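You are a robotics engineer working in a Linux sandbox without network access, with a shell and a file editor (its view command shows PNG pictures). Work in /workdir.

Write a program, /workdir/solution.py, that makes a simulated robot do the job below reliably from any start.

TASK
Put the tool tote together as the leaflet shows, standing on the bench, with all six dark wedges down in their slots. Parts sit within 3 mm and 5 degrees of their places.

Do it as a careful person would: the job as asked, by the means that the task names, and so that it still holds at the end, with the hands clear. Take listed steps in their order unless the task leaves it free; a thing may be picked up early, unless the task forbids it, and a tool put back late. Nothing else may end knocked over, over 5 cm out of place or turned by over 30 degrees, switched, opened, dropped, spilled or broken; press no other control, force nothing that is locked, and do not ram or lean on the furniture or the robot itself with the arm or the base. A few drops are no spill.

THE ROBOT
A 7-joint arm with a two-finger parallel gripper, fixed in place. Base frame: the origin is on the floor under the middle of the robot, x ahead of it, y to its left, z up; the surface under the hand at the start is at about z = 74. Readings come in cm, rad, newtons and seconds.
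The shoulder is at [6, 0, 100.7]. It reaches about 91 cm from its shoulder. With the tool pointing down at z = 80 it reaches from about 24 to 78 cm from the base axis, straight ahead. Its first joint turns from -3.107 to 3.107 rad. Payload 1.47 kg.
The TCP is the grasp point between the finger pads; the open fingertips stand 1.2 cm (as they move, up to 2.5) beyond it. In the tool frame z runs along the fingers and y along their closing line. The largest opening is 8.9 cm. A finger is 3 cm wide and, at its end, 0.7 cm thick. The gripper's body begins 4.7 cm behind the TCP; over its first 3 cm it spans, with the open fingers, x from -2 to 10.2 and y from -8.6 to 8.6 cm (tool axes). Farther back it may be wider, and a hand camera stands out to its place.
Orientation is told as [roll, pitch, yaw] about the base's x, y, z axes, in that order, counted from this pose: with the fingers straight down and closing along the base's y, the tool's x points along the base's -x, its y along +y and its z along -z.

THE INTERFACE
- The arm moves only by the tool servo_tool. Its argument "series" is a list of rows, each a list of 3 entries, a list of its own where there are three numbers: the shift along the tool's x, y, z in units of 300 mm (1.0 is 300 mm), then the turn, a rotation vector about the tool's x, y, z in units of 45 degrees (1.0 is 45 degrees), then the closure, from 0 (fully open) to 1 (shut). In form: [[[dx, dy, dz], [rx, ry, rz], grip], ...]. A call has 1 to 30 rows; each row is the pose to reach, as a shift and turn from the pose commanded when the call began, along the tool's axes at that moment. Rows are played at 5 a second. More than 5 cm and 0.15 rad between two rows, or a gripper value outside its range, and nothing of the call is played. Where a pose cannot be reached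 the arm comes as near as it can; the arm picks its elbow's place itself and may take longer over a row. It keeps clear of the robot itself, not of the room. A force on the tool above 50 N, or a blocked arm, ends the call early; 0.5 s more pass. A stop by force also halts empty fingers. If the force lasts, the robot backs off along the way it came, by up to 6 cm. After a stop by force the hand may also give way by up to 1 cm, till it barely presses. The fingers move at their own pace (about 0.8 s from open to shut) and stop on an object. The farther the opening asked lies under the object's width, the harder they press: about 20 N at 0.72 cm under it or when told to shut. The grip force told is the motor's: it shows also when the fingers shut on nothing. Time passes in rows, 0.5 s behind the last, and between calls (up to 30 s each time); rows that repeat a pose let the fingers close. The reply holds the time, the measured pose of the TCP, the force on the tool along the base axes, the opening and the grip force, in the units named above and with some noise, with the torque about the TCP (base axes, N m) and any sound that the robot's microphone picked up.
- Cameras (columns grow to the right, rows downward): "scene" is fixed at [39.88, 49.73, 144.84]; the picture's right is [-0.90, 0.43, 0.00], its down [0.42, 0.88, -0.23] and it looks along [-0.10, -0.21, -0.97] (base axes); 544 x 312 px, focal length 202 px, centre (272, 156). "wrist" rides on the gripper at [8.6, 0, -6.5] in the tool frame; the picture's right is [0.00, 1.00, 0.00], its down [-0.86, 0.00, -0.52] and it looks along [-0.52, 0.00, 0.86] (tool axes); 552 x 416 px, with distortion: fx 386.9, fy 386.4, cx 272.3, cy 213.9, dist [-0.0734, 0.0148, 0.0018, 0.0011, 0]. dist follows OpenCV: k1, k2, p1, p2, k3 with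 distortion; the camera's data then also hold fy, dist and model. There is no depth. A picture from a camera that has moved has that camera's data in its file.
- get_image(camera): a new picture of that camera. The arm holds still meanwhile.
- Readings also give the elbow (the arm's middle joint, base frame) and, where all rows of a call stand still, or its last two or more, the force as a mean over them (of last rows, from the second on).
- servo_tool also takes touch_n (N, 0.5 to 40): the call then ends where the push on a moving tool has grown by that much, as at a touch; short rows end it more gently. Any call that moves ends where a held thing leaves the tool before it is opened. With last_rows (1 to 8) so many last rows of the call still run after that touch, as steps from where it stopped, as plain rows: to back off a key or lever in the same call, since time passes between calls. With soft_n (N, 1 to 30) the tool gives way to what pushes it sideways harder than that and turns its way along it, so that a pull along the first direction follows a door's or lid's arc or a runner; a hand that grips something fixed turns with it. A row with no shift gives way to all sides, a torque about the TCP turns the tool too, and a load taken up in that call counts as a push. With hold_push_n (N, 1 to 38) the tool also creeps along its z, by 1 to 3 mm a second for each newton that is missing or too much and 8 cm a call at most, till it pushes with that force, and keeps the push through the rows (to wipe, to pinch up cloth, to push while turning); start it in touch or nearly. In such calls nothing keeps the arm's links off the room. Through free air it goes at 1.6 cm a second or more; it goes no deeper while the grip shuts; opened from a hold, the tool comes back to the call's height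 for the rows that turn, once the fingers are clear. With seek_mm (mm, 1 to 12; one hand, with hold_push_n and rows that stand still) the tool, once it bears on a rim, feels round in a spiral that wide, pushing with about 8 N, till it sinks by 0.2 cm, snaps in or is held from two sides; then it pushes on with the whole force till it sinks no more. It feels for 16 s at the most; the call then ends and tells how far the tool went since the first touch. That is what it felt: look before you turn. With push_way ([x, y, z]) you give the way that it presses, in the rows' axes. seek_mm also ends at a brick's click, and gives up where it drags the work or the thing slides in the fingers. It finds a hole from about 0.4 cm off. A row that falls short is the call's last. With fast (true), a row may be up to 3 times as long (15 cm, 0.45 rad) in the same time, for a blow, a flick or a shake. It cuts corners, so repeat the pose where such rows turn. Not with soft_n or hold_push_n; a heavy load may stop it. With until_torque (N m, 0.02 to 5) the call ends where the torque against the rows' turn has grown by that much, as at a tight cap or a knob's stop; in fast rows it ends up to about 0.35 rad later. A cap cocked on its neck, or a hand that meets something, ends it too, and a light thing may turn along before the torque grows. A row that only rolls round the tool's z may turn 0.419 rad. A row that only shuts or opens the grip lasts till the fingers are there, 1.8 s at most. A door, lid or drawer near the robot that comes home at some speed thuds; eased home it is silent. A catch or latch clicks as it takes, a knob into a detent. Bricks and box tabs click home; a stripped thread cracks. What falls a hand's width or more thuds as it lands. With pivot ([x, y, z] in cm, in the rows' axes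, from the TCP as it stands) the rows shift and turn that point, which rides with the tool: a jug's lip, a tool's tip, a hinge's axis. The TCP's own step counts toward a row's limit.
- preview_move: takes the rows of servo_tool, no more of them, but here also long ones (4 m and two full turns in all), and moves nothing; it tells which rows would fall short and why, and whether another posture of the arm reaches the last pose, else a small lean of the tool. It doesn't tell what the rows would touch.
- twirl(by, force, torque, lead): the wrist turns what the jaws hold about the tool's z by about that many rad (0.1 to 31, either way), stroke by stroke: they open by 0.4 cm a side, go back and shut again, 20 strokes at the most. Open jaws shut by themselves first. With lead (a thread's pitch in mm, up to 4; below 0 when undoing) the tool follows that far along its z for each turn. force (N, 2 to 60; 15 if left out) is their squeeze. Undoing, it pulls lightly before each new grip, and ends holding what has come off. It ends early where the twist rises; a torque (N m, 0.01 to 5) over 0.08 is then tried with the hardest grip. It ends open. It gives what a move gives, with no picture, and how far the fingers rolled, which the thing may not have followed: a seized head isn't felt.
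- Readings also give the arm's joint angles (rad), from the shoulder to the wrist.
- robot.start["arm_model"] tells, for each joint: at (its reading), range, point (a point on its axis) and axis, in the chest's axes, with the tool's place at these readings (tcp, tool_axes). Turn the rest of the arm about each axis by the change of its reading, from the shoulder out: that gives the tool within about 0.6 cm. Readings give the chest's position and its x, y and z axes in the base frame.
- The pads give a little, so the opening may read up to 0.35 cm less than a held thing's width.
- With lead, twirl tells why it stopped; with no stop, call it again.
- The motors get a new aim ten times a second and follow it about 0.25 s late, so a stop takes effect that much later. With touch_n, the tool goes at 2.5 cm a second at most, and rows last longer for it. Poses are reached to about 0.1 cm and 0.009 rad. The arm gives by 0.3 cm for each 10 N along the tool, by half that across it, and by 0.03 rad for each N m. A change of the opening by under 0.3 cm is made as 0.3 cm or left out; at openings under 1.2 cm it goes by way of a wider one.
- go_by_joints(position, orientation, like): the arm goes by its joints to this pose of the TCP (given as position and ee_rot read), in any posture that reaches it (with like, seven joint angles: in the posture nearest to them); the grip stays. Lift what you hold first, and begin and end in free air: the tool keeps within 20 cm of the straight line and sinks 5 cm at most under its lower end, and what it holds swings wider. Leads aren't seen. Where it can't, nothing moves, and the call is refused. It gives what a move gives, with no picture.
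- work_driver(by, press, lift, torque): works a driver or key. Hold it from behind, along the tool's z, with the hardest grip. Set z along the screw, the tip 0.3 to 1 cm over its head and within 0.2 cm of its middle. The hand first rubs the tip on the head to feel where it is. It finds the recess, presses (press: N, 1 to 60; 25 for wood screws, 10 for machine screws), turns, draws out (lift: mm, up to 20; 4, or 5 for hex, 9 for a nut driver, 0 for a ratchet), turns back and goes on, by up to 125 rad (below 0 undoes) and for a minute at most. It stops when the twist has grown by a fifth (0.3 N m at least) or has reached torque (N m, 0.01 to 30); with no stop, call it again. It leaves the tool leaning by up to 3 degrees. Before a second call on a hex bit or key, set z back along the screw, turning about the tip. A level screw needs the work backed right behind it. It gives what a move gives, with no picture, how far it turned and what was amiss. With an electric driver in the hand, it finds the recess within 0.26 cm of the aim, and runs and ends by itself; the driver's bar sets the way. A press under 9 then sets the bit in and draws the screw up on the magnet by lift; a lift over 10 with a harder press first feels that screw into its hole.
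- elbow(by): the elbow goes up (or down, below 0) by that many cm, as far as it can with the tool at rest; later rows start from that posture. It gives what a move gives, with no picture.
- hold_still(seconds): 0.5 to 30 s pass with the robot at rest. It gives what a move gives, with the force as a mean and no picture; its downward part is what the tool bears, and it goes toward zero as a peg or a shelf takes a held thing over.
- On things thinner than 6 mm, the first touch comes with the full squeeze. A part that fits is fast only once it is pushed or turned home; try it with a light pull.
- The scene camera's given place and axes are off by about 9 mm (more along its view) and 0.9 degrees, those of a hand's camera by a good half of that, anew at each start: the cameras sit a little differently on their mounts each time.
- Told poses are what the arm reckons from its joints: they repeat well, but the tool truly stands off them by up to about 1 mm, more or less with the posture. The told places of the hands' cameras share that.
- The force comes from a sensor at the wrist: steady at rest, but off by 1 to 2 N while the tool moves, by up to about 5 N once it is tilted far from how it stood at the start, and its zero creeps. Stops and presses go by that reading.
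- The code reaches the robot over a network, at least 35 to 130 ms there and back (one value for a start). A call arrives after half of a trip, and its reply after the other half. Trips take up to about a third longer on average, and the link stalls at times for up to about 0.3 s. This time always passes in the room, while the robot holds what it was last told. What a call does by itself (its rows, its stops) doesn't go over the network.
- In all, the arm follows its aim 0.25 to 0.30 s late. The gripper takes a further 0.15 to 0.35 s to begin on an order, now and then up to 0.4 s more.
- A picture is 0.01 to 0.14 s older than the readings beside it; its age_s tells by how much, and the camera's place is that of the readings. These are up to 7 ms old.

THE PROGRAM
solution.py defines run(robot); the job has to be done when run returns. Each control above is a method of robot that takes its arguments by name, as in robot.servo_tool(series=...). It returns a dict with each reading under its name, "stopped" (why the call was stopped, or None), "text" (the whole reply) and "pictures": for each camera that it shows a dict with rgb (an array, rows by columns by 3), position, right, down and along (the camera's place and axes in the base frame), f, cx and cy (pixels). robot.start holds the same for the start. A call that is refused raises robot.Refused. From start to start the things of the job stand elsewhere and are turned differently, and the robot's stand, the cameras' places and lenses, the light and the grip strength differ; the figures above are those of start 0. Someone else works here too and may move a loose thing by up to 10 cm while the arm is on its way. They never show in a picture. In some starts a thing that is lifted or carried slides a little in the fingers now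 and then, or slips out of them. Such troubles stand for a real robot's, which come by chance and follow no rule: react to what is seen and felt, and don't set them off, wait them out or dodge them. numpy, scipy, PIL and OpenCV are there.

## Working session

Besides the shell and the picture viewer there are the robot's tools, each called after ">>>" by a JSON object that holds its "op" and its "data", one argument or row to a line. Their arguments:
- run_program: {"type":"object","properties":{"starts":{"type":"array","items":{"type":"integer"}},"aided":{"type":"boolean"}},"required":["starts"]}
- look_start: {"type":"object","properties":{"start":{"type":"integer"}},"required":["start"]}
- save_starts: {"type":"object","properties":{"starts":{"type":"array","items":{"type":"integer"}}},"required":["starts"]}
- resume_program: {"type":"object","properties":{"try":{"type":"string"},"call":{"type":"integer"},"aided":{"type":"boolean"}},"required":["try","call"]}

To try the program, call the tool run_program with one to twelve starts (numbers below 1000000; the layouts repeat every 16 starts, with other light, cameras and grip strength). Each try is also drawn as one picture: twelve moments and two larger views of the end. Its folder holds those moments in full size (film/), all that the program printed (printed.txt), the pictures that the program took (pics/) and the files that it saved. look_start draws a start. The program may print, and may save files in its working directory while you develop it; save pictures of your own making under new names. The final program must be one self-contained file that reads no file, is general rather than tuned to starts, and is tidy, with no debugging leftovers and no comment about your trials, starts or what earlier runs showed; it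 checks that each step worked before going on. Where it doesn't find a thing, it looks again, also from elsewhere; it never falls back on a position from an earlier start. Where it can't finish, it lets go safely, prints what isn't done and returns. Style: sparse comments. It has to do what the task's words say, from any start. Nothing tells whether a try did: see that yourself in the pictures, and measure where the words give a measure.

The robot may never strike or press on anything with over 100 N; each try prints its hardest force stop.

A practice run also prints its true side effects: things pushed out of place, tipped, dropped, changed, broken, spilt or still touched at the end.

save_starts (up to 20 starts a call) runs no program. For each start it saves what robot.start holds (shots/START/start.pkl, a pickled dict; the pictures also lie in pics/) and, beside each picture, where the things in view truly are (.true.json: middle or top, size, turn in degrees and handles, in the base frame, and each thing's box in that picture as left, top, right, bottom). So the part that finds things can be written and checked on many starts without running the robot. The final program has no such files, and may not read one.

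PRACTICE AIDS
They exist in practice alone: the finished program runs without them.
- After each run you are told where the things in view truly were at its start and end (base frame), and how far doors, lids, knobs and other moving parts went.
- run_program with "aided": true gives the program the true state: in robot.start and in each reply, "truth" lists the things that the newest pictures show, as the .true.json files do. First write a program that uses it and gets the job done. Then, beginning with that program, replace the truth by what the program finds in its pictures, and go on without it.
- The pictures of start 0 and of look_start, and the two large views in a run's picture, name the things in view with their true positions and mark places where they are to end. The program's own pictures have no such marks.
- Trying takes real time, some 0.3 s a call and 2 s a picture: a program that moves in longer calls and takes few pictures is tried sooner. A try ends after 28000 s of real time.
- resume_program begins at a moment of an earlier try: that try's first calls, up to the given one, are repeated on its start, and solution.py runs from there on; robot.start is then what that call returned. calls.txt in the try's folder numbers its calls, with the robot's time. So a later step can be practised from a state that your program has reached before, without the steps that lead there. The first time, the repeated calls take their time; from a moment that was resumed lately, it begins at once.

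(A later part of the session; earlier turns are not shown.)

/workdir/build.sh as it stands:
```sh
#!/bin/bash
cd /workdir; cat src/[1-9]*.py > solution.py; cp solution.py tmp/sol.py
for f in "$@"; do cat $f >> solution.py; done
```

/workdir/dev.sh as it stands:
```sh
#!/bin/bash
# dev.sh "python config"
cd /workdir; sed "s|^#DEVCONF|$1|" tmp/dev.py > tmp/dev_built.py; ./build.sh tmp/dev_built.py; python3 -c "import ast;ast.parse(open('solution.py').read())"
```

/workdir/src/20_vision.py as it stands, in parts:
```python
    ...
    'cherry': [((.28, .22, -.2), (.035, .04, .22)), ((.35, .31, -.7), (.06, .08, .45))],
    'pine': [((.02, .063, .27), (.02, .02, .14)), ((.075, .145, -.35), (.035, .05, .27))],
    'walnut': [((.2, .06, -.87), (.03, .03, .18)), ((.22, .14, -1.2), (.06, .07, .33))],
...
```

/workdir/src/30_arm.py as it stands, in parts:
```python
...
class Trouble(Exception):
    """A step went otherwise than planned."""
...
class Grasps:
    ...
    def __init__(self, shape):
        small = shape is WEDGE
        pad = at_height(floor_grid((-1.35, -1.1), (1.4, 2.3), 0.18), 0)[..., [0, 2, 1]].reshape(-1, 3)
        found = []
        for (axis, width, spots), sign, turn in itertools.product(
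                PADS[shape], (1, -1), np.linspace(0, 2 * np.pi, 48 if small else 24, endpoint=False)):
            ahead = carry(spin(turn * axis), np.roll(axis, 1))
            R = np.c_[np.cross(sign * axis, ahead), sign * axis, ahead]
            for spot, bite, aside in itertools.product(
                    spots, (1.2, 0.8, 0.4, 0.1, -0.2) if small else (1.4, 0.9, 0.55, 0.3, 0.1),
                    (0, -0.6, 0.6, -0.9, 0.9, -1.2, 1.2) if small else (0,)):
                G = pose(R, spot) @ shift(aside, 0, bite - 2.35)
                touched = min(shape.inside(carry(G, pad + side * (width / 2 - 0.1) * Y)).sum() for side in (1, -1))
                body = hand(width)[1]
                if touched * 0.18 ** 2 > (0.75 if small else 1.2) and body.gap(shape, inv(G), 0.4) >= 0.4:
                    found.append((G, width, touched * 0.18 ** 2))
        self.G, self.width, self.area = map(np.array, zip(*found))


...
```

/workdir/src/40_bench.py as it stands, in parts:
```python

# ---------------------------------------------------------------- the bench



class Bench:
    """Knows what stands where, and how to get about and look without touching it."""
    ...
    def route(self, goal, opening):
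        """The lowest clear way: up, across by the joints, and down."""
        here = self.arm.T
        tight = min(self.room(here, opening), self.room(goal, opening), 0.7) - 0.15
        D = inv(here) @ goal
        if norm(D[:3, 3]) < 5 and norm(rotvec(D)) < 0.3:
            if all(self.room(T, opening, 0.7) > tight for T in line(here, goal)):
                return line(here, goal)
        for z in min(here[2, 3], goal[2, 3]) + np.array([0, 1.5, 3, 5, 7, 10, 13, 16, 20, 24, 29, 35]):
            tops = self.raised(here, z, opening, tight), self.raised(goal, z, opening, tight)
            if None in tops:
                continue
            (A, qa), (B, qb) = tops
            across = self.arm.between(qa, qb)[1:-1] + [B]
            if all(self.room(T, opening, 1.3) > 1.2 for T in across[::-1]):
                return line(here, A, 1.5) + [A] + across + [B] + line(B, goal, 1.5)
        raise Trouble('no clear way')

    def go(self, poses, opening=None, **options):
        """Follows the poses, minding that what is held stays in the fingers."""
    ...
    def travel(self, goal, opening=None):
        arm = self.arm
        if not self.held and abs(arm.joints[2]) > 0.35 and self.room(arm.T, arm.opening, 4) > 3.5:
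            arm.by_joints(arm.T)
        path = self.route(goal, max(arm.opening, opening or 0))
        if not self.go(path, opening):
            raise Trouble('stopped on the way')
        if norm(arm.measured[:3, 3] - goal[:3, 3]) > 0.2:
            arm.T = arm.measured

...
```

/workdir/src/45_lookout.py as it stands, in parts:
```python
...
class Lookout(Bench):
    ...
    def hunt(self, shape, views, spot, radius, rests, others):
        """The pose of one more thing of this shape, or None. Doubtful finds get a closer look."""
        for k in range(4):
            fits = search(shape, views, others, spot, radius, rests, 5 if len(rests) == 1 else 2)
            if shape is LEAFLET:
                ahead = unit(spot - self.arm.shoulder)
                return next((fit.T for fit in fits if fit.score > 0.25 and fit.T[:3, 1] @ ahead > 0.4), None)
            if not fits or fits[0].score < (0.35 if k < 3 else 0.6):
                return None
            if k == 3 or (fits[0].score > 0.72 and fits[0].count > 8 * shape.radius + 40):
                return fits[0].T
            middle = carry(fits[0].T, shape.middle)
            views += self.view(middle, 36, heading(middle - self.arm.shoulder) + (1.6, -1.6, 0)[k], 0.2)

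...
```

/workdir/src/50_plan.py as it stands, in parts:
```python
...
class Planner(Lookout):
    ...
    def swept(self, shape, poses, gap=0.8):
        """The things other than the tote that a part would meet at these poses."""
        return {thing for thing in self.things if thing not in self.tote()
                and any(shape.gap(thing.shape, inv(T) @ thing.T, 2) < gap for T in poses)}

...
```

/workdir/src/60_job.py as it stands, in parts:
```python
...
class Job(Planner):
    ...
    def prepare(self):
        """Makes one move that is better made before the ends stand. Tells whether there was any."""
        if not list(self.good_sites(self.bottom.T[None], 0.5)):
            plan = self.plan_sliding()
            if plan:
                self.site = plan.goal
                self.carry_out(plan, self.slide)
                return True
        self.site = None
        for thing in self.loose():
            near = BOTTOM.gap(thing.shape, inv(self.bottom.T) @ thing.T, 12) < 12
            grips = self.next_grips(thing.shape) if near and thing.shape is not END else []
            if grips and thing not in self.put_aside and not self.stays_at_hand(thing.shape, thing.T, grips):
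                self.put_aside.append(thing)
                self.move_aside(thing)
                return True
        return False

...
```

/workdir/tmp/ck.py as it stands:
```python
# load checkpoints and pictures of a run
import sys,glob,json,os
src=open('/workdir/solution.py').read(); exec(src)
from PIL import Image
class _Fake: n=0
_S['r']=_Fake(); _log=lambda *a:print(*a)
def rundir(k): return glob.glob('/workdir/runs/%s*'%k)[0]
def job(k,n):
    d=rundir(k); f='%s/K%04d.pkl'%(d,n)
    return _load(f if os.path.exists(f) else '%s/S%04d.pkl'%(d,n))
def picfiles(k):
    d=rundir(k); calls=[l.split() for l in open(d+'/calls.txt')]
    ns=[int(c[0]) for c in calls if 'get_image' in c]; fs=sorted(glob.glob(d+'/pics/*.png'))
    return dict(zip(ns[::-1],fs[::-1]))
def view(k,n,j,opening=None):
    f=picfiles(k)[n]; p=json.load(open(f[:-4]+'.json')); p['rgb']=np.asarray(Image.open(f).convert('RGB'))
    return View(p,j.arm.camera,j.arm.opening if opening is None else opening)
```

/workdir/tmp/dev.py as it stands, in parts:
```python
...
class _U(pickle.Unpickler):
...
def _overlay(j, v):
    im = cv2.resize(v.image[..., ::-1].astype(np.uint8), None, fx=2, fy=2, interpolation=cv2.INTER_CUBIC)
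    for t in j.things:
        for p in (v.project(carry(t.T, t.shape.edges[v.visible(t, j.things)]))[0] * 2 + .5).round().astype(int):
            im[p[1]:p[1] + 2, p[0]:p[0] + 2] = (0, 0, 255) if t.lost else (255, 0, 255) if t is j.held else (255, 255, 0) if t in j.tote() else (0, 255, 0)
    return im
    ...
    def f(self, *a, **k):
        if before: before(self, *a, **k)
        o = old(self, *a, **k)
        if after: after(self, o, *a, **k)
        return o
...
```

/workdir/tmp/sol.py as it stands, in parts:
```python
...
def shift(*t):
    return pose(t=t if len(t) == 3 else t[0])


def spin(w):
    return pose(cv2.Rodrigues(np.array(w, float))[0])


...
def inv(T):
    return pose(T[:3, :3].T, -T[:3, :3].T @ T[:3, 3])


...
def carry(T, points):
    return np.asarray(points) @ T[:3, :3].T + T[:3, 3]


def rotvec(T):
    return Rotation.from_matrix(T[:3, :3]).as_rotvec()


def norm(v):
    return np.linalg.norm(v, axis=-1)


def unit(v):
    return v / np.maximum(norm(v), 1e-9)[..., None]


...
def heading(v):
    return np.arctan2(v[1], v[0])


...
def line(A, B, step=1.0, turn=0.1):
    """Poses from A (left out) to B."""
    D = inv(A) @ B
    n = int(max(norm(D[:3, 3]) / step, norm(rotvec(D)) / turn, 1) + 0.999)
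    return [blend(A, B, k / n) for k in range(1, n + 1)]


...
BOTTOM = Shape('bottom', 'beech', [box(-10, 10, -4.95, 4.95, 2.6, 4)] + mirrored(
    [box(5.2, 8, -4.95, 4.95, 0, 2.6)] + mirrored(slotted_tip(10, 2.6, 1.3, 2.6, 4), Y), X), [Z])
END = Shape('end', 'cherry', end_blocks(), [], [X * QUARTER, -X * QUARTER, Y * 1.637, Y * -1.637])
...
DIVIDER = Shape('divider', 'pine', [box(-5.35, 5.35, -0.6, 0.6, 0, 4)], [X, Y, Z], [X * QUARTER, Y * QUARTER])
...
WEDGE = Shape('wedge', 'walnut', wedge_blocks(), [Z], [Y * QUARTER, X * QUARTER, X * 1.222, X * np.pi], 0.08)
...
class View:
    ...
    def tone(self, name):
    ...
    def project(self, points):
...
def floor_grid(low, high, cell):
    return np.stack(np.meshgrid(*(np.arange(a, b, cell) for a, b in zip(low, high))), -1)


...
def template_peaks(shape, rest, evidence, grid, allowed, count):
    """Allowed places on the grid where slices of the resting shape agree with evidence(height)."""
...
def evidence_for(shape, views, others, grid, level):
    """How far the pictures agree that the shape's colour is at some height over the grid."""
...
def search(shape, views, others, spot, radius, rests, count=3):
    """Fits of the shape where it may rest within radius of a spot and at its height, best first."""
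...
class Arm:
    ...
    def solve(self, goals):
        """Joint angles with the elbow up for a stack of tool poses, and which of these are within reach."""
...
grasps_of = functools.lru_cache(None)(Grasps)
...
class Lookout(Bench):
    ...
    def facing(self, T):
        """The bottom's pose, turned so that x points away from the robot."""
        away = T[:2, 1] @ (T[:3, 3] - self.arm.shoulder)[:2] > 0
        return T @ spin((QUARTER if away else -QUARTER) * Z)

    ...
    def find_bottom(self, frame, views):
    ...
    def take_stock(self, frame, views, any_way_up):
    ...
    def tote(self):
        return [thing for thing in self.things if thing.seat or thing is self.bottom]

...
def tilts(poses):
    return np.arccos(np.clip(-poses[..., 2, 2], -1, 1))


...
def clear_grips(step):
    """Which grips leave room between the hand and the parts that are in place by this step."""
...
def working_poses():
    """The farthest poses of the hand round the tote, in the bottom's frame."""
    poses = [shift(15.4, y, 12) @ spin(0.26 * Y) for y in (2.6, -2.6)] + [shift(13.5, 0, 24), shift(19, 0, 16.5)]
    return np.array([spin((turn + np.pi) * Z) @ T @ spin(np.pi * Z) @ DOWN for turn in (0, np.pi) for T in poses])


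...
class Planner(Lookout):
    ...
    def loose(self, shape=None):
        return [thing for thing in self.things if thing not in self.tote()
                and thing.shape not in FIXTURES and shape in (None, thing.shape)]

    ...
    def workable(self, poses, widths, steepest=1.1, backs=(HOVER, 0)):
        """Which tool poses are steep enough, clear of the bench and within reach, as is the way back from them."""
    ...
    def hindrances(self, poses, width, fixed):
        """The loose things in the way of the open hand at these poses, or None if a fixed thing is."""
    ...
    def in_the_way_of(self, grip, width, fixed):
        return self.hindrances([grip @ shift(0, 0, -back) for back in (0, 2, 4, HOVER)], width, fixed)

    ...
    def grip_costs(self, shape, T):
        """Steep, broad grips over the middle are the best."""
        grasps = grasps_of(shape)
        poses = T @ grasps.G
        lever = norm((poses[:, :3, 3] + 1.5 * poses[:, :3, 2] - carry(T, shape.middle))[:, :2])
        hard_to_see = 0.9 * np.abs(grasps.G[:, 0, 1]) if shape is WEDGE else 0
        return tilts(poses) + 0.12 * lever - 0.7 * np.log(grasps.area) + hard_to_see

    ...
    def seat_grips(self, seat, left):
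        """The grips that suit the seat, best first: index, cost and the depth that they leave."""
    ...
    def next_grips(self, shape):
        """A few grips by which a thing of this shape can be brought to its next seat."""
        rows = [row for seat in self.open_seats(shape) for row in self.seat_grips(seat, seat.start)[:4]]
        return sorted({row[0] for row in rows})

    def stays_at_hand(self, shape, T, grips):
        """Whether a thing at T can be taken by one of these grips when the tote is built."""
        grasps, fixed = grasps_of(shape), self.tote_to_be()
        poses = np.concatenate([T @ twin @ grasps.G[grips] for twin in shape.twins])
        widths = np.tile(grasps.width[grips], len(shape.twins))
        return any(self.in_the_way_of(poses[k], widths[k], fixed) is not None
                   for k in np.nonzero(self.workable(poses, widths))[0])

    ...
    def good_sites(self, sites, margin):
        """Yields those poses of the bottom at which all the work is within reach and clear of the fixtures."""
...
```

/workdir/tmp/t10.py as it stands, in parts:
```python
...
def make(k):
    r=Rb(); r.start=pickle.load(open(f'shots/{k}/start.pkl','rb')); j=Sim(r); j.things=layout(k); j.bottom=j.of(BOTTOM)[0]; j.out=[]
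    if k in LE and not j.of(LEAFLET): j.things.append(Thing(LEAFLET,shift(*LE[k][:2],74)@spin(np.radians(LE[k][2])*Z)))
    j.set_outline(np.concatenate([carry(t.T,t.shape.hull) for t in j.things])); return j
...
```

```bash
cd /workdir && ./build.sh && cat > tmp/t22.py <<'E'
from t10 import *
for k in (2,8):
    j=make(k)
    b=j.bottom.T
    print(k,b[:3,3].round(1),heading(b[:3,0]).round(2),'good',len(list(j.good_sites(b[None],0.5))))
    print(j.arm.solve(b@working_poses())[1])
    for seat in j.steps[1]:
        print(seat.T[:3,3],len(j.seat_grips(seat,seat.start)), [ (grasps_of(WEDGE).G[i][:3,3].round(2).tolist(), tilts(seat.T@grasps_of(WEDGE).G[i]).round(2)) for i,c,u in j.seat_grips(seat,seat.start)[:3]])
g=grasps_of(WEDGE); seat=j.steps[1][0]
for i in np.nonzero(clear_grips(1))[0]:
    T=seat.T@g.G[i]
    if g.width[i]>2 and tilts(T)<.45: print(T[:3,3].round(2),T[:3,0].round(2),T[:3,2].round(2),g.area[i].round(1))
print(working_poses()[0].round(2))
E
python3 tmp/t22.py | head -90
```

```text
2 [45.6 49.3 74. ] 2.25 good 0
[ True  True  True  True  True False  True  True]
[12.085  2.6    1.8  ] 2 [([1.66, 0.0, 4.77], np.float64(0.26)), ([1.85, 0.0, 4.54], np.float64(0.39))]
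[12.085 -2.6    1.8  ] 0 []
[-12.085   2.6     1.8  ] 2 [([1.66, 0.0, 4.77], np.float64(0.26)), ([1.85, 0.0, 4.54], np.float64(0.39))]
[-12.085  -2.6     1.8  ] 2 [([1.66, 0.0, 4.77], np.float64(0.26)), ([1.85, 0.0, 4.54], np.float64(0.39))]
8 [51.7 41.2 74. ] 1.92 good 0
[ True  True  True  True  True False  True False]
[12.085  2.6    1.8  ] 1 [([1.66, 0.0, 4.77], np.float64(0.26))]
[12.085 -2.6    1.8  ] 0 []
[-12.085   2.6     1.8  ] 2 [([1.66, 0.0, 4.77], np.float64(0.26)), ([1.85, 0.0, 4.54], np.float64(0.39))]
[-12.085  -2.6     1.8  ] 2 [([1.66, 0.0, 4.77], np.float64(0.26)), ([1.85, 0.0, 4.54], np.float64(0.39))]
[13.75  2.6   6.57] [ 0.97  0.   -0.26] [-0.26  0.   -0.97] 1.0
[13.94  2.6   6.34] [ 0.92  0.   -0.38] [-0.38  0.   -0.92] 1.0
[[ -0.97   0.     0.26 -15.4 ]
 [  0.     1.    -0.    -2.6 ]
 [ -0.26   0.    -0.97  12.  ]
 [  0.     0.     0.     1.  ]]
```

```bash
cd /workdir && cat > tmp/t22.py <<'E'
from t10 import *
for k in (2,8):
    j=make(k); s=j
    bottom, grasps = s.bottom, grasps_of(BOTTOM)
    steps = np.arange(-13.5, 14, 1.5)
    moves = np.array(list(itertools.product(steps, steps, np.linspace(-0.6, 0.6, 13))))
    moves = moves[np.argsort(norm(moves * [1, 1, 12]))]
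    sites = np.array([bottom.T @ shift(x, y, 0) @ spin(turn * Z) for x, y, turn in moves])
    grips = sorted(np.nonzero((tilts(grasps.G) < 0.3) & (grasps.area > 2.5))[0], key=lambda i: tilts(grasps.G[i]))
    print(len(grasps.G),len(grips), grasps.area.max(), np.sort(tilts(grasps.G))[:10])
    for site in itertools.islice(s.good_sites(sites, 2.0), 5):
        path = line(bottom.T, site, 1.5)
        swept = s.swept(BOTTOM, path)
        print((inv(bottom.T)@site)[:2,3].round(1), rotvec(inv(bottom.T)@site)[2].round(2), [t.shape.name for t in swept])
        for i in grips:
            G, width = grasps.G[i], grasps.width[i]
            print('  ',G[:3,3].round(1),s.workable(np.array([bottom.T, site]) @ G, width), s.in_the_way_of(bottom.T @ G, width, s.tote()))
E
python3 tmp/t22.py | head -60
```

```text
652 96 4.7951999999999995 [0. 0. 0. 0. 0. 0. 0. 0. 0. 0.]
652 96 4.7951999999999995 [0. 0. 0. 0. 0. 0. 0. 0. 0. 0.]
```

```bash
cd /workdir && cat > tmp/t22.py <<'E'
from t10 import *
for k in (2,8):
    j=make(k); s=j; margin=2
    bottom, grasps = s.bottom, grasps_of(BOTTOM)
    steps = np.arange(-13.5, 14, 1.5)
    moves = np.array(list(itertools.product(steps, steps, np.linspace(-0.6, 0.6, 13))))
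    moves = moves[np.argsort(norm(moves * [1, 1, 12]))]
    sites = np.array([bottom.T @ shift(x, y, 0) @ spin(turn * Z) for x, y, turn in moves])
    some=sites[:1500]
    poses = some[:, None] @ working_poses()
    poses[..., :3, 3] += margin * unit((poses[..., :3, 3] - s.arm.shoulder) * [1, 1, 0])
    reached = s.arm.solve(poses)[1].reshape(len(some), 2, -1)
    print(reached.mean(0).round(2))
    ok=reached[..., :3].all((1, 2)) & reached[..., 3].any(1); print(ok.sum())
    for site in some[ok][:10]:
        ends = [site @ shift(left * seat.way) @ seat.T for seat in s.steps[0] for left in (0, 3, 6)]
        hands = [site @ T @ shift(0, 0, k) for T in working_poses() for k in (0, 5)]
        print((inv(bottom.T)@site)[:2,3].round(1),[t.shape.name for t in s.swept(END, ends, 0.3 + margin) - set(s.loose())], [s.hindrances([h], 2.4, []) is None for h in hands])
E
python3 tmp/t22.py | head -60
```

```text
[[0.67 0.84 0.72 0.77]
 [0.52 0.33 0.44 0.44]]
248
[0.  1.5] ['leaflet', 'key stand'] [False, False, False, False, False, False, False, False, False, False, False, False, False, False, False, False]
[-1.5 -0. ] ['leaflet', 'key stand'] [False, False, False, False, False, False, False, False, False, False, False, False, False, False, False, False]
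[1.5 1.5] ['leaflet', 'key stand'] [False, False, False, False, False, False, False, False, False, False, False, False, False, False, False, False]
[-1.5  1.5] ['leaflet', 'key stand'] [False, False, False, False, False, False, False, False, False, False, False, False, False, False, False, False]
[0. 3.] ['leaflet', 'key stand'] [False, False, False, False, False, False, False, False, False, False, False, False, False, False, False, False]
[-1.5  3. ] ['leaflet', 'key stand'] [False, False, False, False, False, False, False, False, False, False, False, False, False, False, False, False]
[-3.   1.5] ['leaflet', 'key stand'] [False, False, False, False, False, False, False, False, False, False, False, False, False, False, False, False]
[0. 3.] ['leaflet', 'key stand'] [False, False, False, False, False, False, False, False, False, False, False, False, False, False, False, False]
[1.5 3. ] ['leaflet', 'key stand'] [False, False, False, False, False, False, False, False, False, False, False, False, False, False, False, False]
[-3.   1.5] ['leaflet', 'key stand'] [False, False, False, False, False, False, False, False, False, False, False, False, False, False, False, False]
[[0.85 0.96 0.89 0.92]
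 [0.45 0.27 0.42 0.39]]
300
[-1.5  1.5] ['leaflet', 'key stand'] [False, False, False, False, False, False, False, False, False, False, False, False, False, False, False, False]
[0. 0.] ['leaflet', 'key stand'] [False, False, False, False, False, False, False, False, False, False, False, False, False, False, False, False]
[0. 3.] ['leaflet', 'key stand'] [False, False, False, False, False, False, False, False, False, False, False, False, False, False, False, False]
[-1.5  0. ] ['leaflet', 'key stand'] [False, False, False, False, False, False, False, False, False, False, False, False, False, False, False, False]
[0.  1.5] ['leaflet', 'key stand'] [False, False, False, False, False, False, False, False, False, False, False, False, False, False, False, False]
[-3.   1.5] ['leaflet', 'key stand'] [False, False, False, False, False, False, False, False, False, False, False, False, False, False, False, False]
[-1.5  3. ] ['leaflet', 'key stand'] [False, False, False, False, False, False, False, False, False, False, False, False, False, False, False, False]
[-1.5  1.5] ['leaflet', 'key stand'] [False, False, False, False, False, False, False, False, False, False, False, False, False, False, False, False]
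[1.5 1.5] ['leaflet', 'key stand'] [False, False, False, False, False, False, False, False, False, False, False, False, False, False, False, False]
[-3.  3.] ['leaflet', 'key stand'] [False, False, False, False, False, False, False, False, False, False, False, False, False, False, False, False]
```

```bash
cd /workdir && sed -i 's/and any(shape.gap(thing.shape, inv(T) @ thing.T, 2) < gap for T in poses)}/and any(shape.gap(thing.shape, inv(T) @ thing.T, gap + 0.1) < gap for T in poses)}/' src/50_plan.py && ./build.sh && cat tmp/lay.py && cat tmp/t21.py && python3 tmp/t10.py 2 8
```

```text
from sol import *
import json
KIND={'tote bottom':BOTTOM,'tote end':END,'grooved side':SIDE,'tote divider':DIVIDER,'handle bar':HANDLE,'tusk wedge':WEDGE,'key stand':STAND,'leaflet':LEAFLET}
def layout(s):
    best=max((json.load(open(f'shots/{k}/pics/000_scene.true.json'))['things'] for k in [s]+[k for k in range(100,120) if k%16==s]),key=len)
    return [Thing(KIND[t['name']],shift(*t['centre'][:2],74)@spin(np.radians(t['yaw'])*Z)) for t in best]
if __name__=='__main__':
    ims=[]
    for s in range(16):
        im=np.full((480,480,3),255,np.uint8); f=lambda p:np.c_[340-p[:,1]*3.8-(100 if s in(6,9) else 0),440-p[:,0]*4*.95].round().astype(np.int32)
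        for r in (30,72): cv2.circle(im,tuple(f(np.array([[6,0.]]))[0]),int(r*3.8),(200,200,200),1)
        for t in layout(s):
            c={'beech':(100,170,230),'cherry':(40,60,170),'pine':(60,200,200),'walnut':(0,0,0),'deal':(0,160,0),'grey':(220,220,220)}[t.shape.tone]
            for b in carry(t.T,t.shape.blocks): cv2.fillConvexPoly(im,cv2.convexHull(f(b)),c)
            if t.shape in(END,SIDE): cv2.line(im,*map(tuple,f(carry(t.T,[[0,0,0],[3,0,0] if t.shape is END else [0,3,0]]))),(255,0,0),1)
        cv2.putText(im,str(s),(5,25),0,.8,(0,0,0),2); ims.append(im)
    cv2.imwrite('tmp/v.png',np.vstack([np.hstack(ims[i:i+4]) for i in range(0,16,4)]))
from t10 import *
def top(j,name):
    im=np.full((900,1000,3),255,np.uint8); f=lambda p:np.c_[500-(p[:,1]-15)*7,850-(p[:,0]+5)*7].astype(np.int32)
    cv2.polylines(im,[f(j.outline)],True,(200,200,200)); 
    for t in j.things:
        for b in t.shape.blocks: cv2.polylines(im,[cv2.convexHull(f(carry(t.T,b)))],True,(0,0,200) if t in j.tote() else (0,0,0))
    c=f(j.arm.shoulder[None])[0]
    for r in (20,40,60,70): cv2.circle(im,(int(c[0]),int(c[1])),r*7,(0,200,0))
    cv2.putText(im,name,(10,30),0,1,(0,0,0)); return im
if __name__=='__main__':
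  ims=[]
  for k in map(int,sys.argv[1:]):
    j=make(k)
    try: j.assemble()
    except (Trouble,KeyError): pass
    seat=next(s for st in j.steps for s in st if not s.thing); g=grasps_of(seat.shape)
    rows=j.seat_grips(seat,seat.start,.7 if seat.shape is WEDGE else .05); print(k,seat.shape.name,j.place_of(seat)[:3,3].round(1),len(rows),seat.way)
    for i,c,u in rows[:400]:
        T=j.place_of(seat,u)@g.G[i]; gs={t.shape.name:round(float(x),2) for t,x in list(j.gaps(T,g.width[i]+SPARE,1))+list(j.gaps(T@shift(0,0,-4),g.width[i]+SPARE,1)) if x<.5}
        if min(x for t,x in j.gaps(T,g.width[i],1) if t in j.tote())>.2: print('  ',g.G[i][:3,3].round(1),round(float(tilts(T)),2),round(u,1),gs,round(float(j.beyond_fence(carry(T,hand(3.8)[1].hull)).max()),1))
    ims.append(cv2.resize(top(j,str(k)),None,fx=.66,fy=.66,interpolation=cv2.INTER_AREA))
  cv2.imwrite('tmp/v.png',np.hstack(ims))
2 20 SLIDE [-1.5 -0. ] 0.20; MOVE wedge t0.0; end; MOVE wedge t0.0; MOVE wedge t0.0; end; wed; wed; wed; wed; sid; MOVE side t0.3; sid; div; MOVE divider t0.0; div; han 20.8; han 5.8; han; wed; wed
8 8 MOVE end t0.0; SLIDE [0. 0.] 0.30; end; end t0.3; wed; wed; wed; wed; sid; sid; div; div; han 20.8; han 7.3; han; wed; wed
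```

View /workdir/start0/pics/000_scene.png

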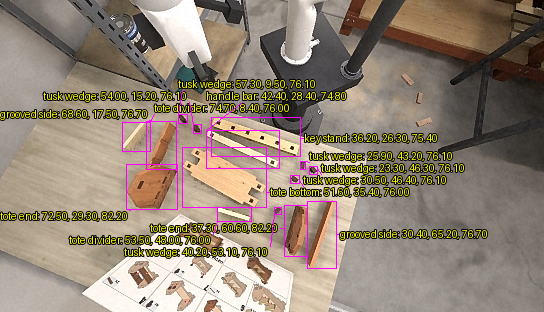

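```bash
cd /workdir && ./dev.sh "" && cat > tmp/t23.py <<'E'
exec(open('tmp/ck.py').read())
import glob
d=rundir('017'); n=min(int(f[-8:-4]) for f in glob.glob(d+'/S*.pkl')); j=job('017',n); print(n,[t.shape.name[:4] for t in j.things])
pf=picfiles('017'); vs=[view('017',k,j,8.88) for k in sorted(pf) if k<=n and 'wrist' in pf[k]]
print(len(vs))
p=np.array([21.8,64,76]); 
see=[v for v in vs if v.project(p[None])[1][0]]; print([(v.project(p[None])[0].round(), v.T[:3,3].round()) for v in see])
frame=j.facing(j.bottom.T); print(carry(inv(frame),p))
for rests in (DIVIDER.rests[:1],):
    fits=search(DIVIDER,vs,j.things,carry(frame,(0,-5,0)),62,rests,5); print([(f.T[:3,3].round(1),round(f.score,2),f.count) for f in fits])
ims=[_overlay(j,v) for v in see[:4]]; ims=[cv2.resize(i,None,fx=.5,fy=.5,interpolation=cv2.INTER_AREA) for i in ims]; ims+=[ims[0]*0]*(len(ims)%2)
cv2.imwrite('tmp/v.png',np.vstack([np.hstack(ims[i:i+2]) for i in range(0,len(ims),2)]))
E
python3 tmp/t23.py
```

```text
52 ['bott', 'leaf', 'end', 'end', 'side', 'side', 'key ', 'hand', 'divi', 'wedg', 'wedg', 'wedg', 'wedg', 'wedg', 'wedg']
20
[(array([[236., 389.]]), array([ 65.,  21., 117.])), (array([[182., 219.]]), array([ 33.,  53., 114.])), (array([[314., 226.]]), array([ 41.,  45., 117.])), (array([[404., 199.]]), array([ 38.,  41., 117.])), (array([[470., 256.]]), array([ 40.,  17., 109.])), (array([[133., 156.]]), array([ 36.,  46., 117.])), (array([[269., 172.]]), array([ 32.,  48., 117.]))]
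[-4.74447155 35.16106037  2.09384917]
[(array([21.9, 64.1, 73.9]), np.float64(0.89), np.int64(211)), (array([ 42.2, -21.8,  73.9]), np.float64(0.33), np.int64(41)), (array([ 48.2, -25.1,  73.9]), np.float64(0.23), np.int64(48))]
```

```bash
cd /workdir && cat > tmp/t23.py <<'E'
exec(open('tmp/ck.py').read())
import glob
j=job('017',52)
pf=picfiles('017'); vs=[view('017',k,j,8.88) for k in sorted(pf) if k<=52 and 'wrist' in pf[k]]
frame=j.facing(j.bottom.T); print(j.arm.camera.offset.round(3), j.level)
j.level=74; j.things=[]; j.view=lambda *a:(print('view',np.round(a[0])),[])[1]
frame[2,3]=74
b=j.find_bottom(frame,vs[:11]); print(j.arm.camera.offset.round(3), j.level)
j.bottom=b; j.things=[b]; frame=j.facing(b.T)
so=search
def search(*a):
    f=so(*a); print(a[0].name,[(x.T[:2,3].round(1).tolist(),round(float(x.score),2),int(x.count)) for x in f[:3]]); return f
print(j.take_stock(frame,vs[:11],False))
E
python3 tmp/t23.py; head -5 runs/017*/log.txt
```

```text
[[ 1.    -0.002  0.003  0.291]
 [ 0.002  1.    -0.01   0.303]
 [-0.003  0.01   1.     0.228]
 [ 0.     0.     0.     1.   ]] 73.90183064430205
[[ 1.    -0.001  0.001  0.401]
 [ 0.001  1.    -0.01   0.322]
 [-0.001  0.01   1.     0.214]
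 [ 0.     0.     0.     1.   ]] 73.96087224277291
leaflet [([55.7, 58.8], 0.6, 100), ([64.6, 52.2], 0.33, 84), ([74.3, 61.8], 0.28, 49)]
end [([55.6, 13.2], 0.84, 876)]
end [([25.7, 51.9], 0.84, 807)]
side [([64.2, 10.8], 0.89, 290)]
side [([21.9, 54.9], 0.89, 209)]
key stand [([29.2, 19.2], 0.89, 200)]
handle bar [([34.1, 30.9], 0.91, 450)]
divider [([74.2, 2.3], 0.82, 97)]
divider [([42.4, -7.5], 0.16, 67), ([43.3, -12.9], 0.15, 32), ([43.6, -13.1], 0.14, 30)]
wedge [([66.3, 19.5], 0.85, 162)]
wedge [([45.1, 1.4], 0.82, 101)]
wedge [([44.5, 15.3], 0.84, 192)]
wedge [([51.0, 0.6], 0.81, 84)]
wedge [([24.0, 17.5], 0.83, 54), ([14.5, 38.6], 0.74, 90)]
view [24. 17. 76.]
wedge [([24.0, 17.5], 0.83, 54), ([14.5, 38.6], 0.74, 90)]
view [24. 17. 76.]
wedge [([24.0, 17.5], 0.83, 54), ([14.5, 38.6], 0.74, 90)]
view [24. 17. 76.]
wedge [([24.0, 17.5], 0.83, 54), ([14.5, 38.6], 0.74, 90)]
wedge [([14.5, 38.6], 0.74, 90), ([14.5, 38.6], 0.71, 95), ([14.4, 38.6], 0.37, 112)]
False
  52 survey 15 level 73.9 cam [0.29, 0.3, 0.23]
  52 == next end done 0 clock 150.5 cpu 46
  52 take end [25.7, 51.9, 82.1] G [0.0, 0.0, 16.65] tilt 0.0 w 1.4 goal 0.0
  54 look  tote 0.89/46 [44.99, 37.14, 73.9] 
  57 look held 0.80/307 d[-0.13, 0.03, 0.03] r[0.001, -0.002, 0.001] tote 0.76/48 [44.99, 37.14, 73.9] 
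```

```bash
cd /workdir && cat >> tmp/t23.py <<'E'
for n,a in ((15,False),(20,True)): print(n, j.take_stock(frame,vs[:n],a))
p=np.array([21.8,64,76]); print([i for i,v in enumerate(vs) if v.project(p[None])[1][0]])
see=[v for v in vs if v.project(p[None])[1][0]]
ims=[_overlay(j,v) for v in see[:6]]; ims=[cv2.resize(i,None,fx=.5,fy=.5,interpolation=cv2.INTER_AREA) for i in ims]; ims+=[ims[0]*0]*(len(ims)%2)
cv2.imwrite('tmp/v.png',np.vstack([np.hstack(ims[i:i+2]) for i in range(0,len(ims),2)]))
E
python3 tmp/t23.py | tail -8; grep -c get_image runs/017*/calls.txt; head -52 runs/017*/calls.txt | cut -c1-60 | tail -34
```

```text
view [ 52. -25.  79.]
divider [([52.2, -27.2], 0.39, 79), ([42.2, -21.8], 0.34, 41), ([40.0, -21.3], 0.33, 30)]
view [ 52. -25.  79.]
divider [([52.2, -27.2], 0.39, 79), ([42.2, -21.8], 0.34, 41), ([40.0, -21.3], 0.33, 30)]
view [ 52. -25.  79.]
divider [([52.2, -27.2], 0.39, 79), ([42.2, -21.8], 0.34, 41), ([40.0, -21.3], 0.33, 30)]
20 False
[6, 7, 8, 9, 10, 12, 18]
48
19 37.8 s get_image
20 43.5 s servo_tool
21 44.6 s servo_tool
22 44.7 s get_image
23 48.8 s servo_tool
24 48.8 s get_image
25 51.7 s servo_tool
26 51.8 s get_image
27 56.4 s servo_tool
28 56.5 s get_image
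29 92.1 s servo_tool
30 93.0 s servo_tool
31 93.1 s get_image
32 99.9 s servo_tool
33 100.0 s get_image
34 105.4 s servo_tool
35 105.5 s get_image
36 111.1 s servo_tool
37 113.1 s servo_tool
38 113.2 s get_image
39 115.0 s go_by_joints
40 119.0 s servo_tool
41 119.1 s get_image
42 124.6 s servo_tool
43 124.7 s get_image
44 130.4 s servo_tool
45 136.0 s servo_tool
46 138.4 s servo_tool
47 138.5 s get_image
48 144.0 s servo_tool
49 144.0 s get_image
50 149.7 s servo_tool
51 150.5 s servo_tool
52 150.6 s get_image
```

```bash
cd /workdir && python3 tmp/t23.py | grep -v "^wedge\|^view" | tail -14
```

```text
side [([21.9, 54.9], 0.89, 209)]
key stand [([29.2, 19.2], 0.89, 200)]
handle bar [([34.1, 30.9], 0.91, 450)]
divider [([74.2, 2.3], 0.82, 97)]
divider [([42.4, -7.5], 0.16, 67), ([43.3, -12.9], 0.15, 32), ([43.6, -13.1], 0.14, 30)]
False
divider [([42.2, -21.8], 0.34, 41), ([48.2, -25.1], 0.19, 46), ([52.6, -28.3], 0.15, 37)]
15 False
divider [([52.2, -27.2], 0.39, 79), ([42.2, -21.8], 0.34, 41), ([40.0, -21.3], 0.33, 30)]
divider [([52.2, -27.2], 0.39, 79), ([42.2, -21.8], 0.34, 41), ([40.0, -21.3], 0.33, 30)]
divider [([52.2, -27.2], 0.39, 79), ([42.2, -21.8], 0.34, 41), ([40.0, -21.3], 0.33, 30)]
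divider [([52.2, -27.2], 0.39, 79), ([42.2, -21.8], 0.34, 41), ([40.0, -21.3], 0.33, 30)]
20 False
[6, 7, 8, 9, 10, 12, 18]
```

View /workdir/tmp/v.png

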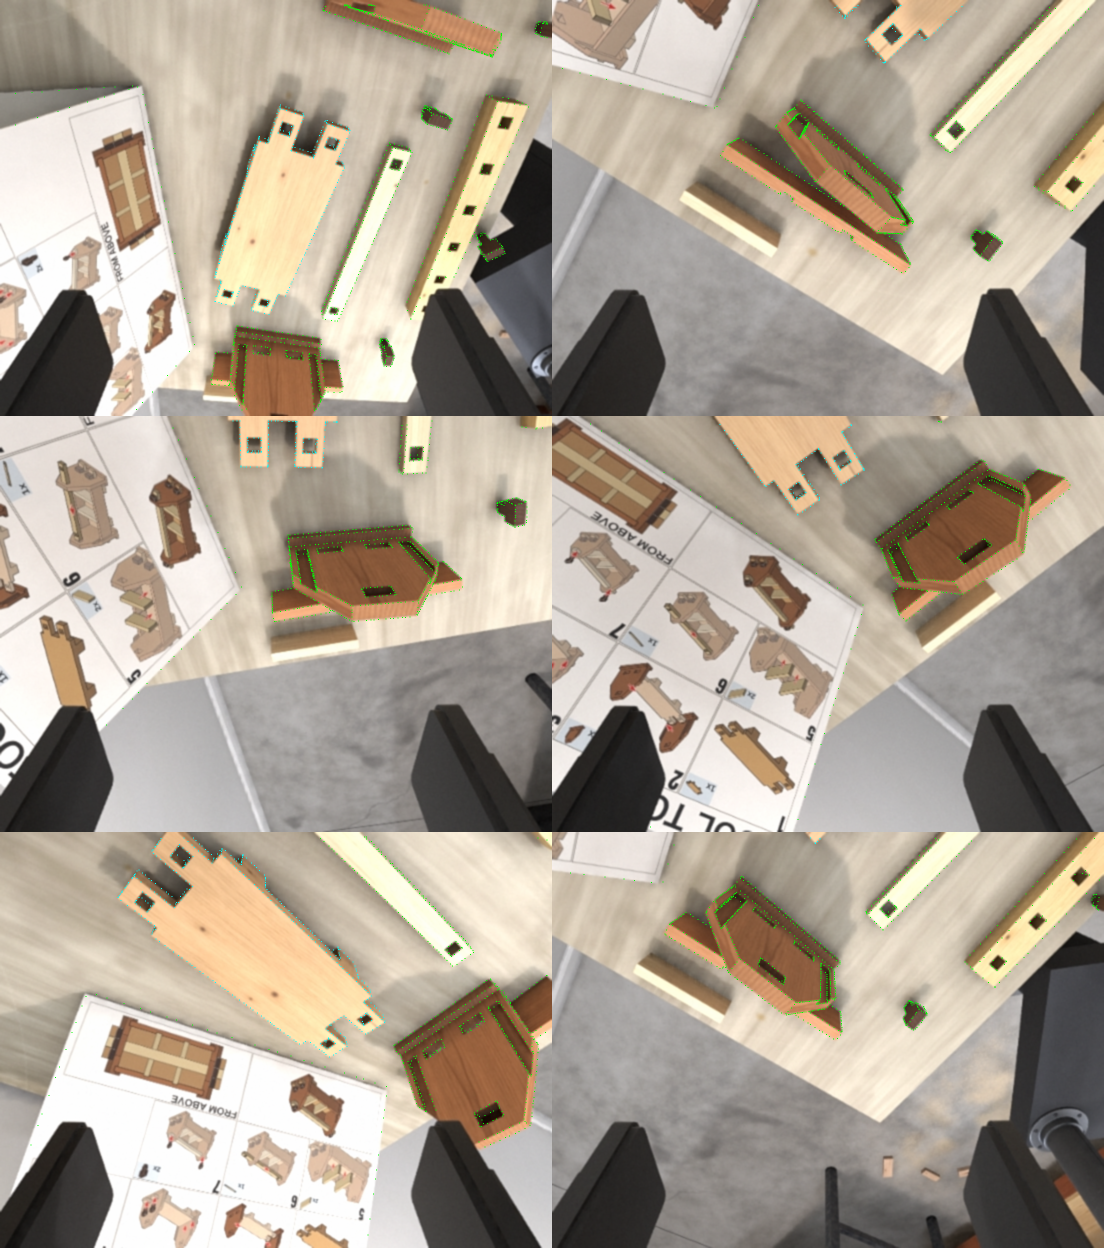

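```bash
cd /workdir && cat >> tmp/t23.py <<'E'
print('----')
spot=carry(frame,(0,-5,0)); shape=DIVIDER; reach=62+shape.radius+2
grid=floor_grid(spot[:2]-reach,spot[:2]+reach,.4)
for n in (11,20):
    ev=functools.lru_cache(None)(evidence_for(shape,vs[:n],j.things,grid,spot[2]))
    for m,T in template_peaks(shape,shape.rests[0],ev,grid,norm(grid-spot[:2])<62,9): print(n,round(float(m),2),T[:2,3].round(1),round(heading(T[:3,0]),2))
print(j.arm.camera.bench)
v=vs[7]; ims=[np.hstack([v.image[...,::-1],np.dstack([v.tone('pine')*255]*3)]) for v in (vs[7],vs[8],vs[2])]
cv2.imwrite('tmp/v.png',np.vstack(ims))
c=vs[7].colour-j.arm.camera.bench
for uv in ((182,219),(175,228),(178,222),(185,212)): print(uv,c[uv[1],uv[0]].round(3),vs[7].image[uv[1],uv[0]])
E
python3 tmp/t23.py | sed -n '/----/,$p'
```

```text
----
11 0.42 [ 44.4 -12.4] 1.86
11 0.41 [42.8 -7.6] 0.74
11 0.4 [ 44.4 -10. ] 1.67
11 0.38 [41.2 -9.2] 0.56
11 0.38 [ 45.2 -14.4] 1.67
11 0.37 [22. 64.] 0.74
11 0.36 [ 63.2 -26.8] 1.86
11 0.36 [45.2 -8. ] 1.49
11 0.35 [ 42.4 -11.2] 2.79
20 0.41 [ 40.8 -22.4] 0.74
20 0.39 [ 47.6 -28. ] 0.0
20 0.39 [22. 64.] 0.74
20 0.39 [ 42.8 -10.4] 1.11
20 0.39 [ 37.6 -21.2] 1.67
20 0.38 [ 51.6 -28. ] 1.49
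20 0.38 [ 41.2 -12.4] 0.74
20 0.37 [43.6 -8.4] 1.11
20 0.37 [ 39.6 -20.4] 1.3
[0.06617217 0.10326441 5.2092566 ]
(182, 219) [ 0.148  0.184 -0.327] [153.22205 120.77265  88.26411]
(175, 228) [-0.051  0.052  0.32 ] [254.48082 251.66188 214.74875]
(178, 222) [-0.043  0.066  0.32 ] [253.70406 247.76521 208.1646 ]
(185, 212) [ 0.164  0.194 -0.528] [132.34651  104.294426  76.41242 ][ WARN:0@39.010] global loadsave.cpp:1063 imwrite_ Unsupported depth image for selected encoder is fallbacked to CV_8U.
```

View /workdir/tmp/v.png

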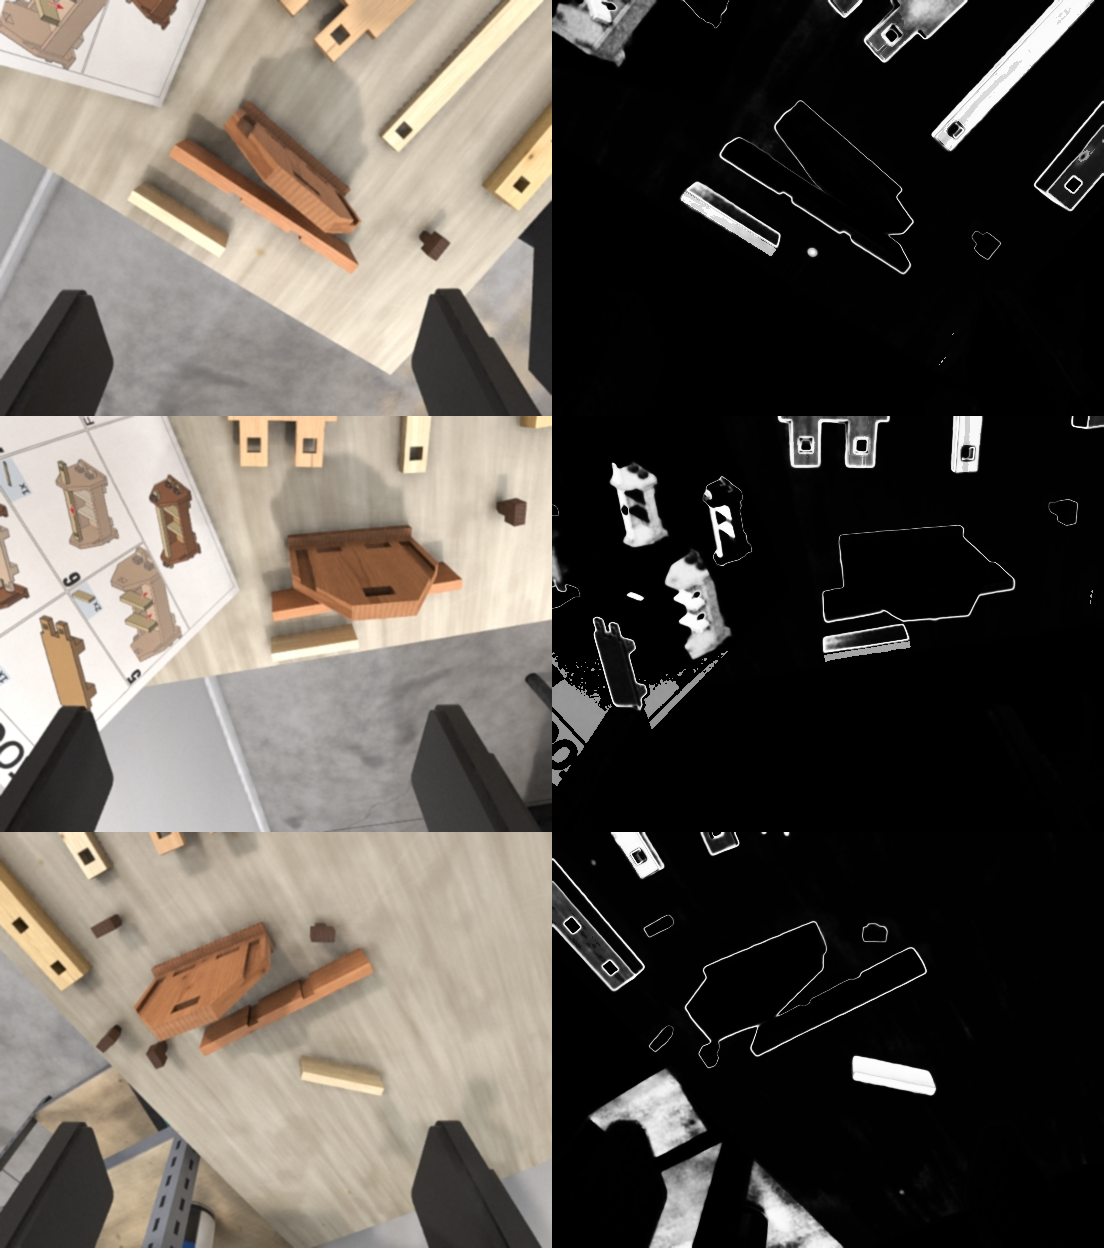

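```bash
cd /workdir && cp -r src tmp/src_bak2 && python3 - <<'E'
import re
def sub(f,a,b,n=1):
    s=open(f).read(); assert s.count(a)>=1,(f,a); open(f,'w').write(s.replace(a,b) if n==0 else s.replace(a,b,n))
sub('src/20_vision.py',"""    'pine': [((.02, .063, .27), (.02, .02, .14)), ((.075, .145, -.35), (.035, .05, .27))],""",
"""    'pine': [((.02, .063, .27), (.02, .02, .14)), ((.075, .145, -.35), (.035, .05, .27)),
             ((.14, .19, -.45), (.04, .04, .2))],""")
sub('src/45_lookout.py',"5 if len(rests) == 1 else 2","12 if len(rests) == 1 else 4")
sub('src/40_bench.py',"""        \"\"\"The lowest clear way: up, across by the joints, and down.\"\"\"""","""        \"\"\"The lowest clear way, in two parts: up and across by the joints, then down.\"\"\"""")
sub('src/40_bench.py',"                return line(here, goal)\n","                return [], line(here, goal)\n")
sub('src/40_bench.py',"return line(here, A, 1.5) + [A] + across + [B] + line(B, goal, 1.5)","return line(here, A, 1.5) + [A] + across + [B], line(B, goal, 1.5)")
sub('src/40_bench.py',"""        path = self.route(goal, max(arm.opening, opening or 0))
        if not self.go(path, opening):
            raise Trouble('stopped on the way')
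""","""        across, down = self.route(goal, max(arm.opening, opening or 0))
        if self.floor:
            across, down = across + down, []
        if not self.go(across, opening) or not self.go(down, opening, touch_n=12):
            self.go(line(arm.T, shift(2 * Z) @ arm.T))
            raise Trouble('stopped on the way')
""")
sub('src/40_bench.py',"---- the bench\n\n\n\nclass","---- the bench\n\nclass")
sub('src/30_arm.py',"(0.75 if small else 1.2)","(0.5 if small else 1.2)")
sub('src/60_job.py',"""            grips = self.next_grips(thing.shape) if near and thing.shape is not END else []
            if grips and thing not in self.put_aside and not self.stays_at_hand(thing.shape, thing.T, grips):
""","""            grips = np.argsort(self.grip_costs(thing.shape, thing.T))[:16]
            if (near and thing.shape is not END and thing not in self.put_aside
                    and not self.stays_at_hand(thing.shape, thing.T, grips)):
""")
E
./build.sh; (python3 tmp/t10.py 0 1 2 3 4 5 6 7 > tmp/a.txt &  python3 tmp/t10.py 8 9 10 11 12 13 14 15 > tmp/b.txt; wait); cat tmp/a.txt tmp/b.txt
```

```text
0 12 MOVE divider t0.0; MOVE handle bar t0.0; end; end t0.3; wed; wed; wed; wed; sid; sid; div; div; han 20.8; han 4.6; han; wed; wed
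1 5 MOVE handle bar t0.0; MOVE wedge t0.1; MOVE wedge t0.0; MOVE wedge t0.0; end; end t0.3; wed; wed; wed; wed; sid; sid; div; MOVE divider t0.3; div; han 20.8; han 4.6; han; wed; wed
2 7 SLIDE [-1.5 -0. ] 0.20; MOVE wedge t0.0; MOVE wedge t0.0; end; MOVE wedge t0.0; end; wed; wed; wed; wed; sid; MOVE side t0.3; sid; div; MOVE divider t0.0; div; han 20.8; han 5.8; han; wed; wed
3 4 MOVE divider t0.0; MOVE handle bar t0.2; end; MOVE wedge t0.0; MOVE wedge t0.0; end; wed; wed; wed; wed; sid; sid; div; div; han 20.8; han 4.6; han; wed; wed
4 5 SLIDE [ 1.5 -1.5] 0.00; MOVE wedge t0.0; MOVE wedge t0.0; MOVE wedge t0.0; end; end; wed; wed; wed; wed; sid; sid; div; div; han 20.8; han 4.6; han; wed; wed t0.3
5 5 MOVE handle bar t0.0; MOVE wedge t0.0; MOVE wedge t0.0; MOVE wedge t0.0; end; MOVE wedge t0.3; end; wed; wed; wed; wed; sid; sid; div; div; han 20.8; han 4.6; han; wed; wed
6 5 MOVE divider t0.0; MOVE handle bar t0.0; MOVE wedge t0.3; MOVE wedge t0.0; end; MOVE wedge t0.0; end; wed; wed; wed; wed; sid; sid; div; MOVE divider t0.3; div; han 20.8; han 4.6; han; wed; wed
7 5 MOVE side t0.0; MOVE divider t0.0; MOVE wedge t0.0; MOVE wedge t0.0; end; end t0.3; wed; wed; wed; wed; sid; MOVE side t0.3; sid; div; div; han 20.8; han 4.6; han; wed; wed
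8 13 MOVE end t0.0; SLIDE [0. 0.] 0.30; end; end t0.3; wed; wed; wed; wed; sid; sid; div; div; han 20.8; han 7.3; han; wed; wed
9 6 SLIDE [0. 0.] -0.20; end; MOVE end t0.0; MOVE divider t0.0; end; wed; wed; wed; wed; sid; sid; div; div; han 20.8; han 4.6; han; wed; wed
10 5 MOVE handle bar t0.0; MOVE wedge t0.0; end; end; wed; wed; wed; wed; sid; MOVE side t0.3; sid; div; MOVE divider t0.5; div; han 20.8; han 4.6; han; wed; wed
11 4 MOVE handle bar t0.0; MOVE wedge t0.0; end; end; wed; wed; wed; wed; sid; sid; div; MOVE divider t0.3; div; han 20.8; han 4.6; han; wed; wed
12 3 MOVE handle bar t0.0; end; end; wed; wed; wed; wed; sid; sid; div; div; han 20.8; han 4.6; han; wed; wed
13 4 MOVE wedge t0.0; MOVE wedge t0.0; MOVE wedge t0.0; end; end; wed; wed; wed; wed; sid; sid; div; MOVE divider t0.3; div; han 20.8; han 4.6; han; wed; wed
14 5 MOVE handle bar t0.0; MOVE wedge t0.0; MOVE wedge t0.0; MOVE wedge t0.0; end; end; wed; wed; wed; wed; sid; sid; div; div; han 20.8; han 4.6; han; wed; wed
15 4 MOVE handle bar t0.0; MOVE wedge t0.0; end; end t0.3; wed; wed; wed; wed; sid; sid; MOVE divider t0.5; div; MOVE divider t0.5; div; han 20.8; han 4.6; han; wed; wed
```

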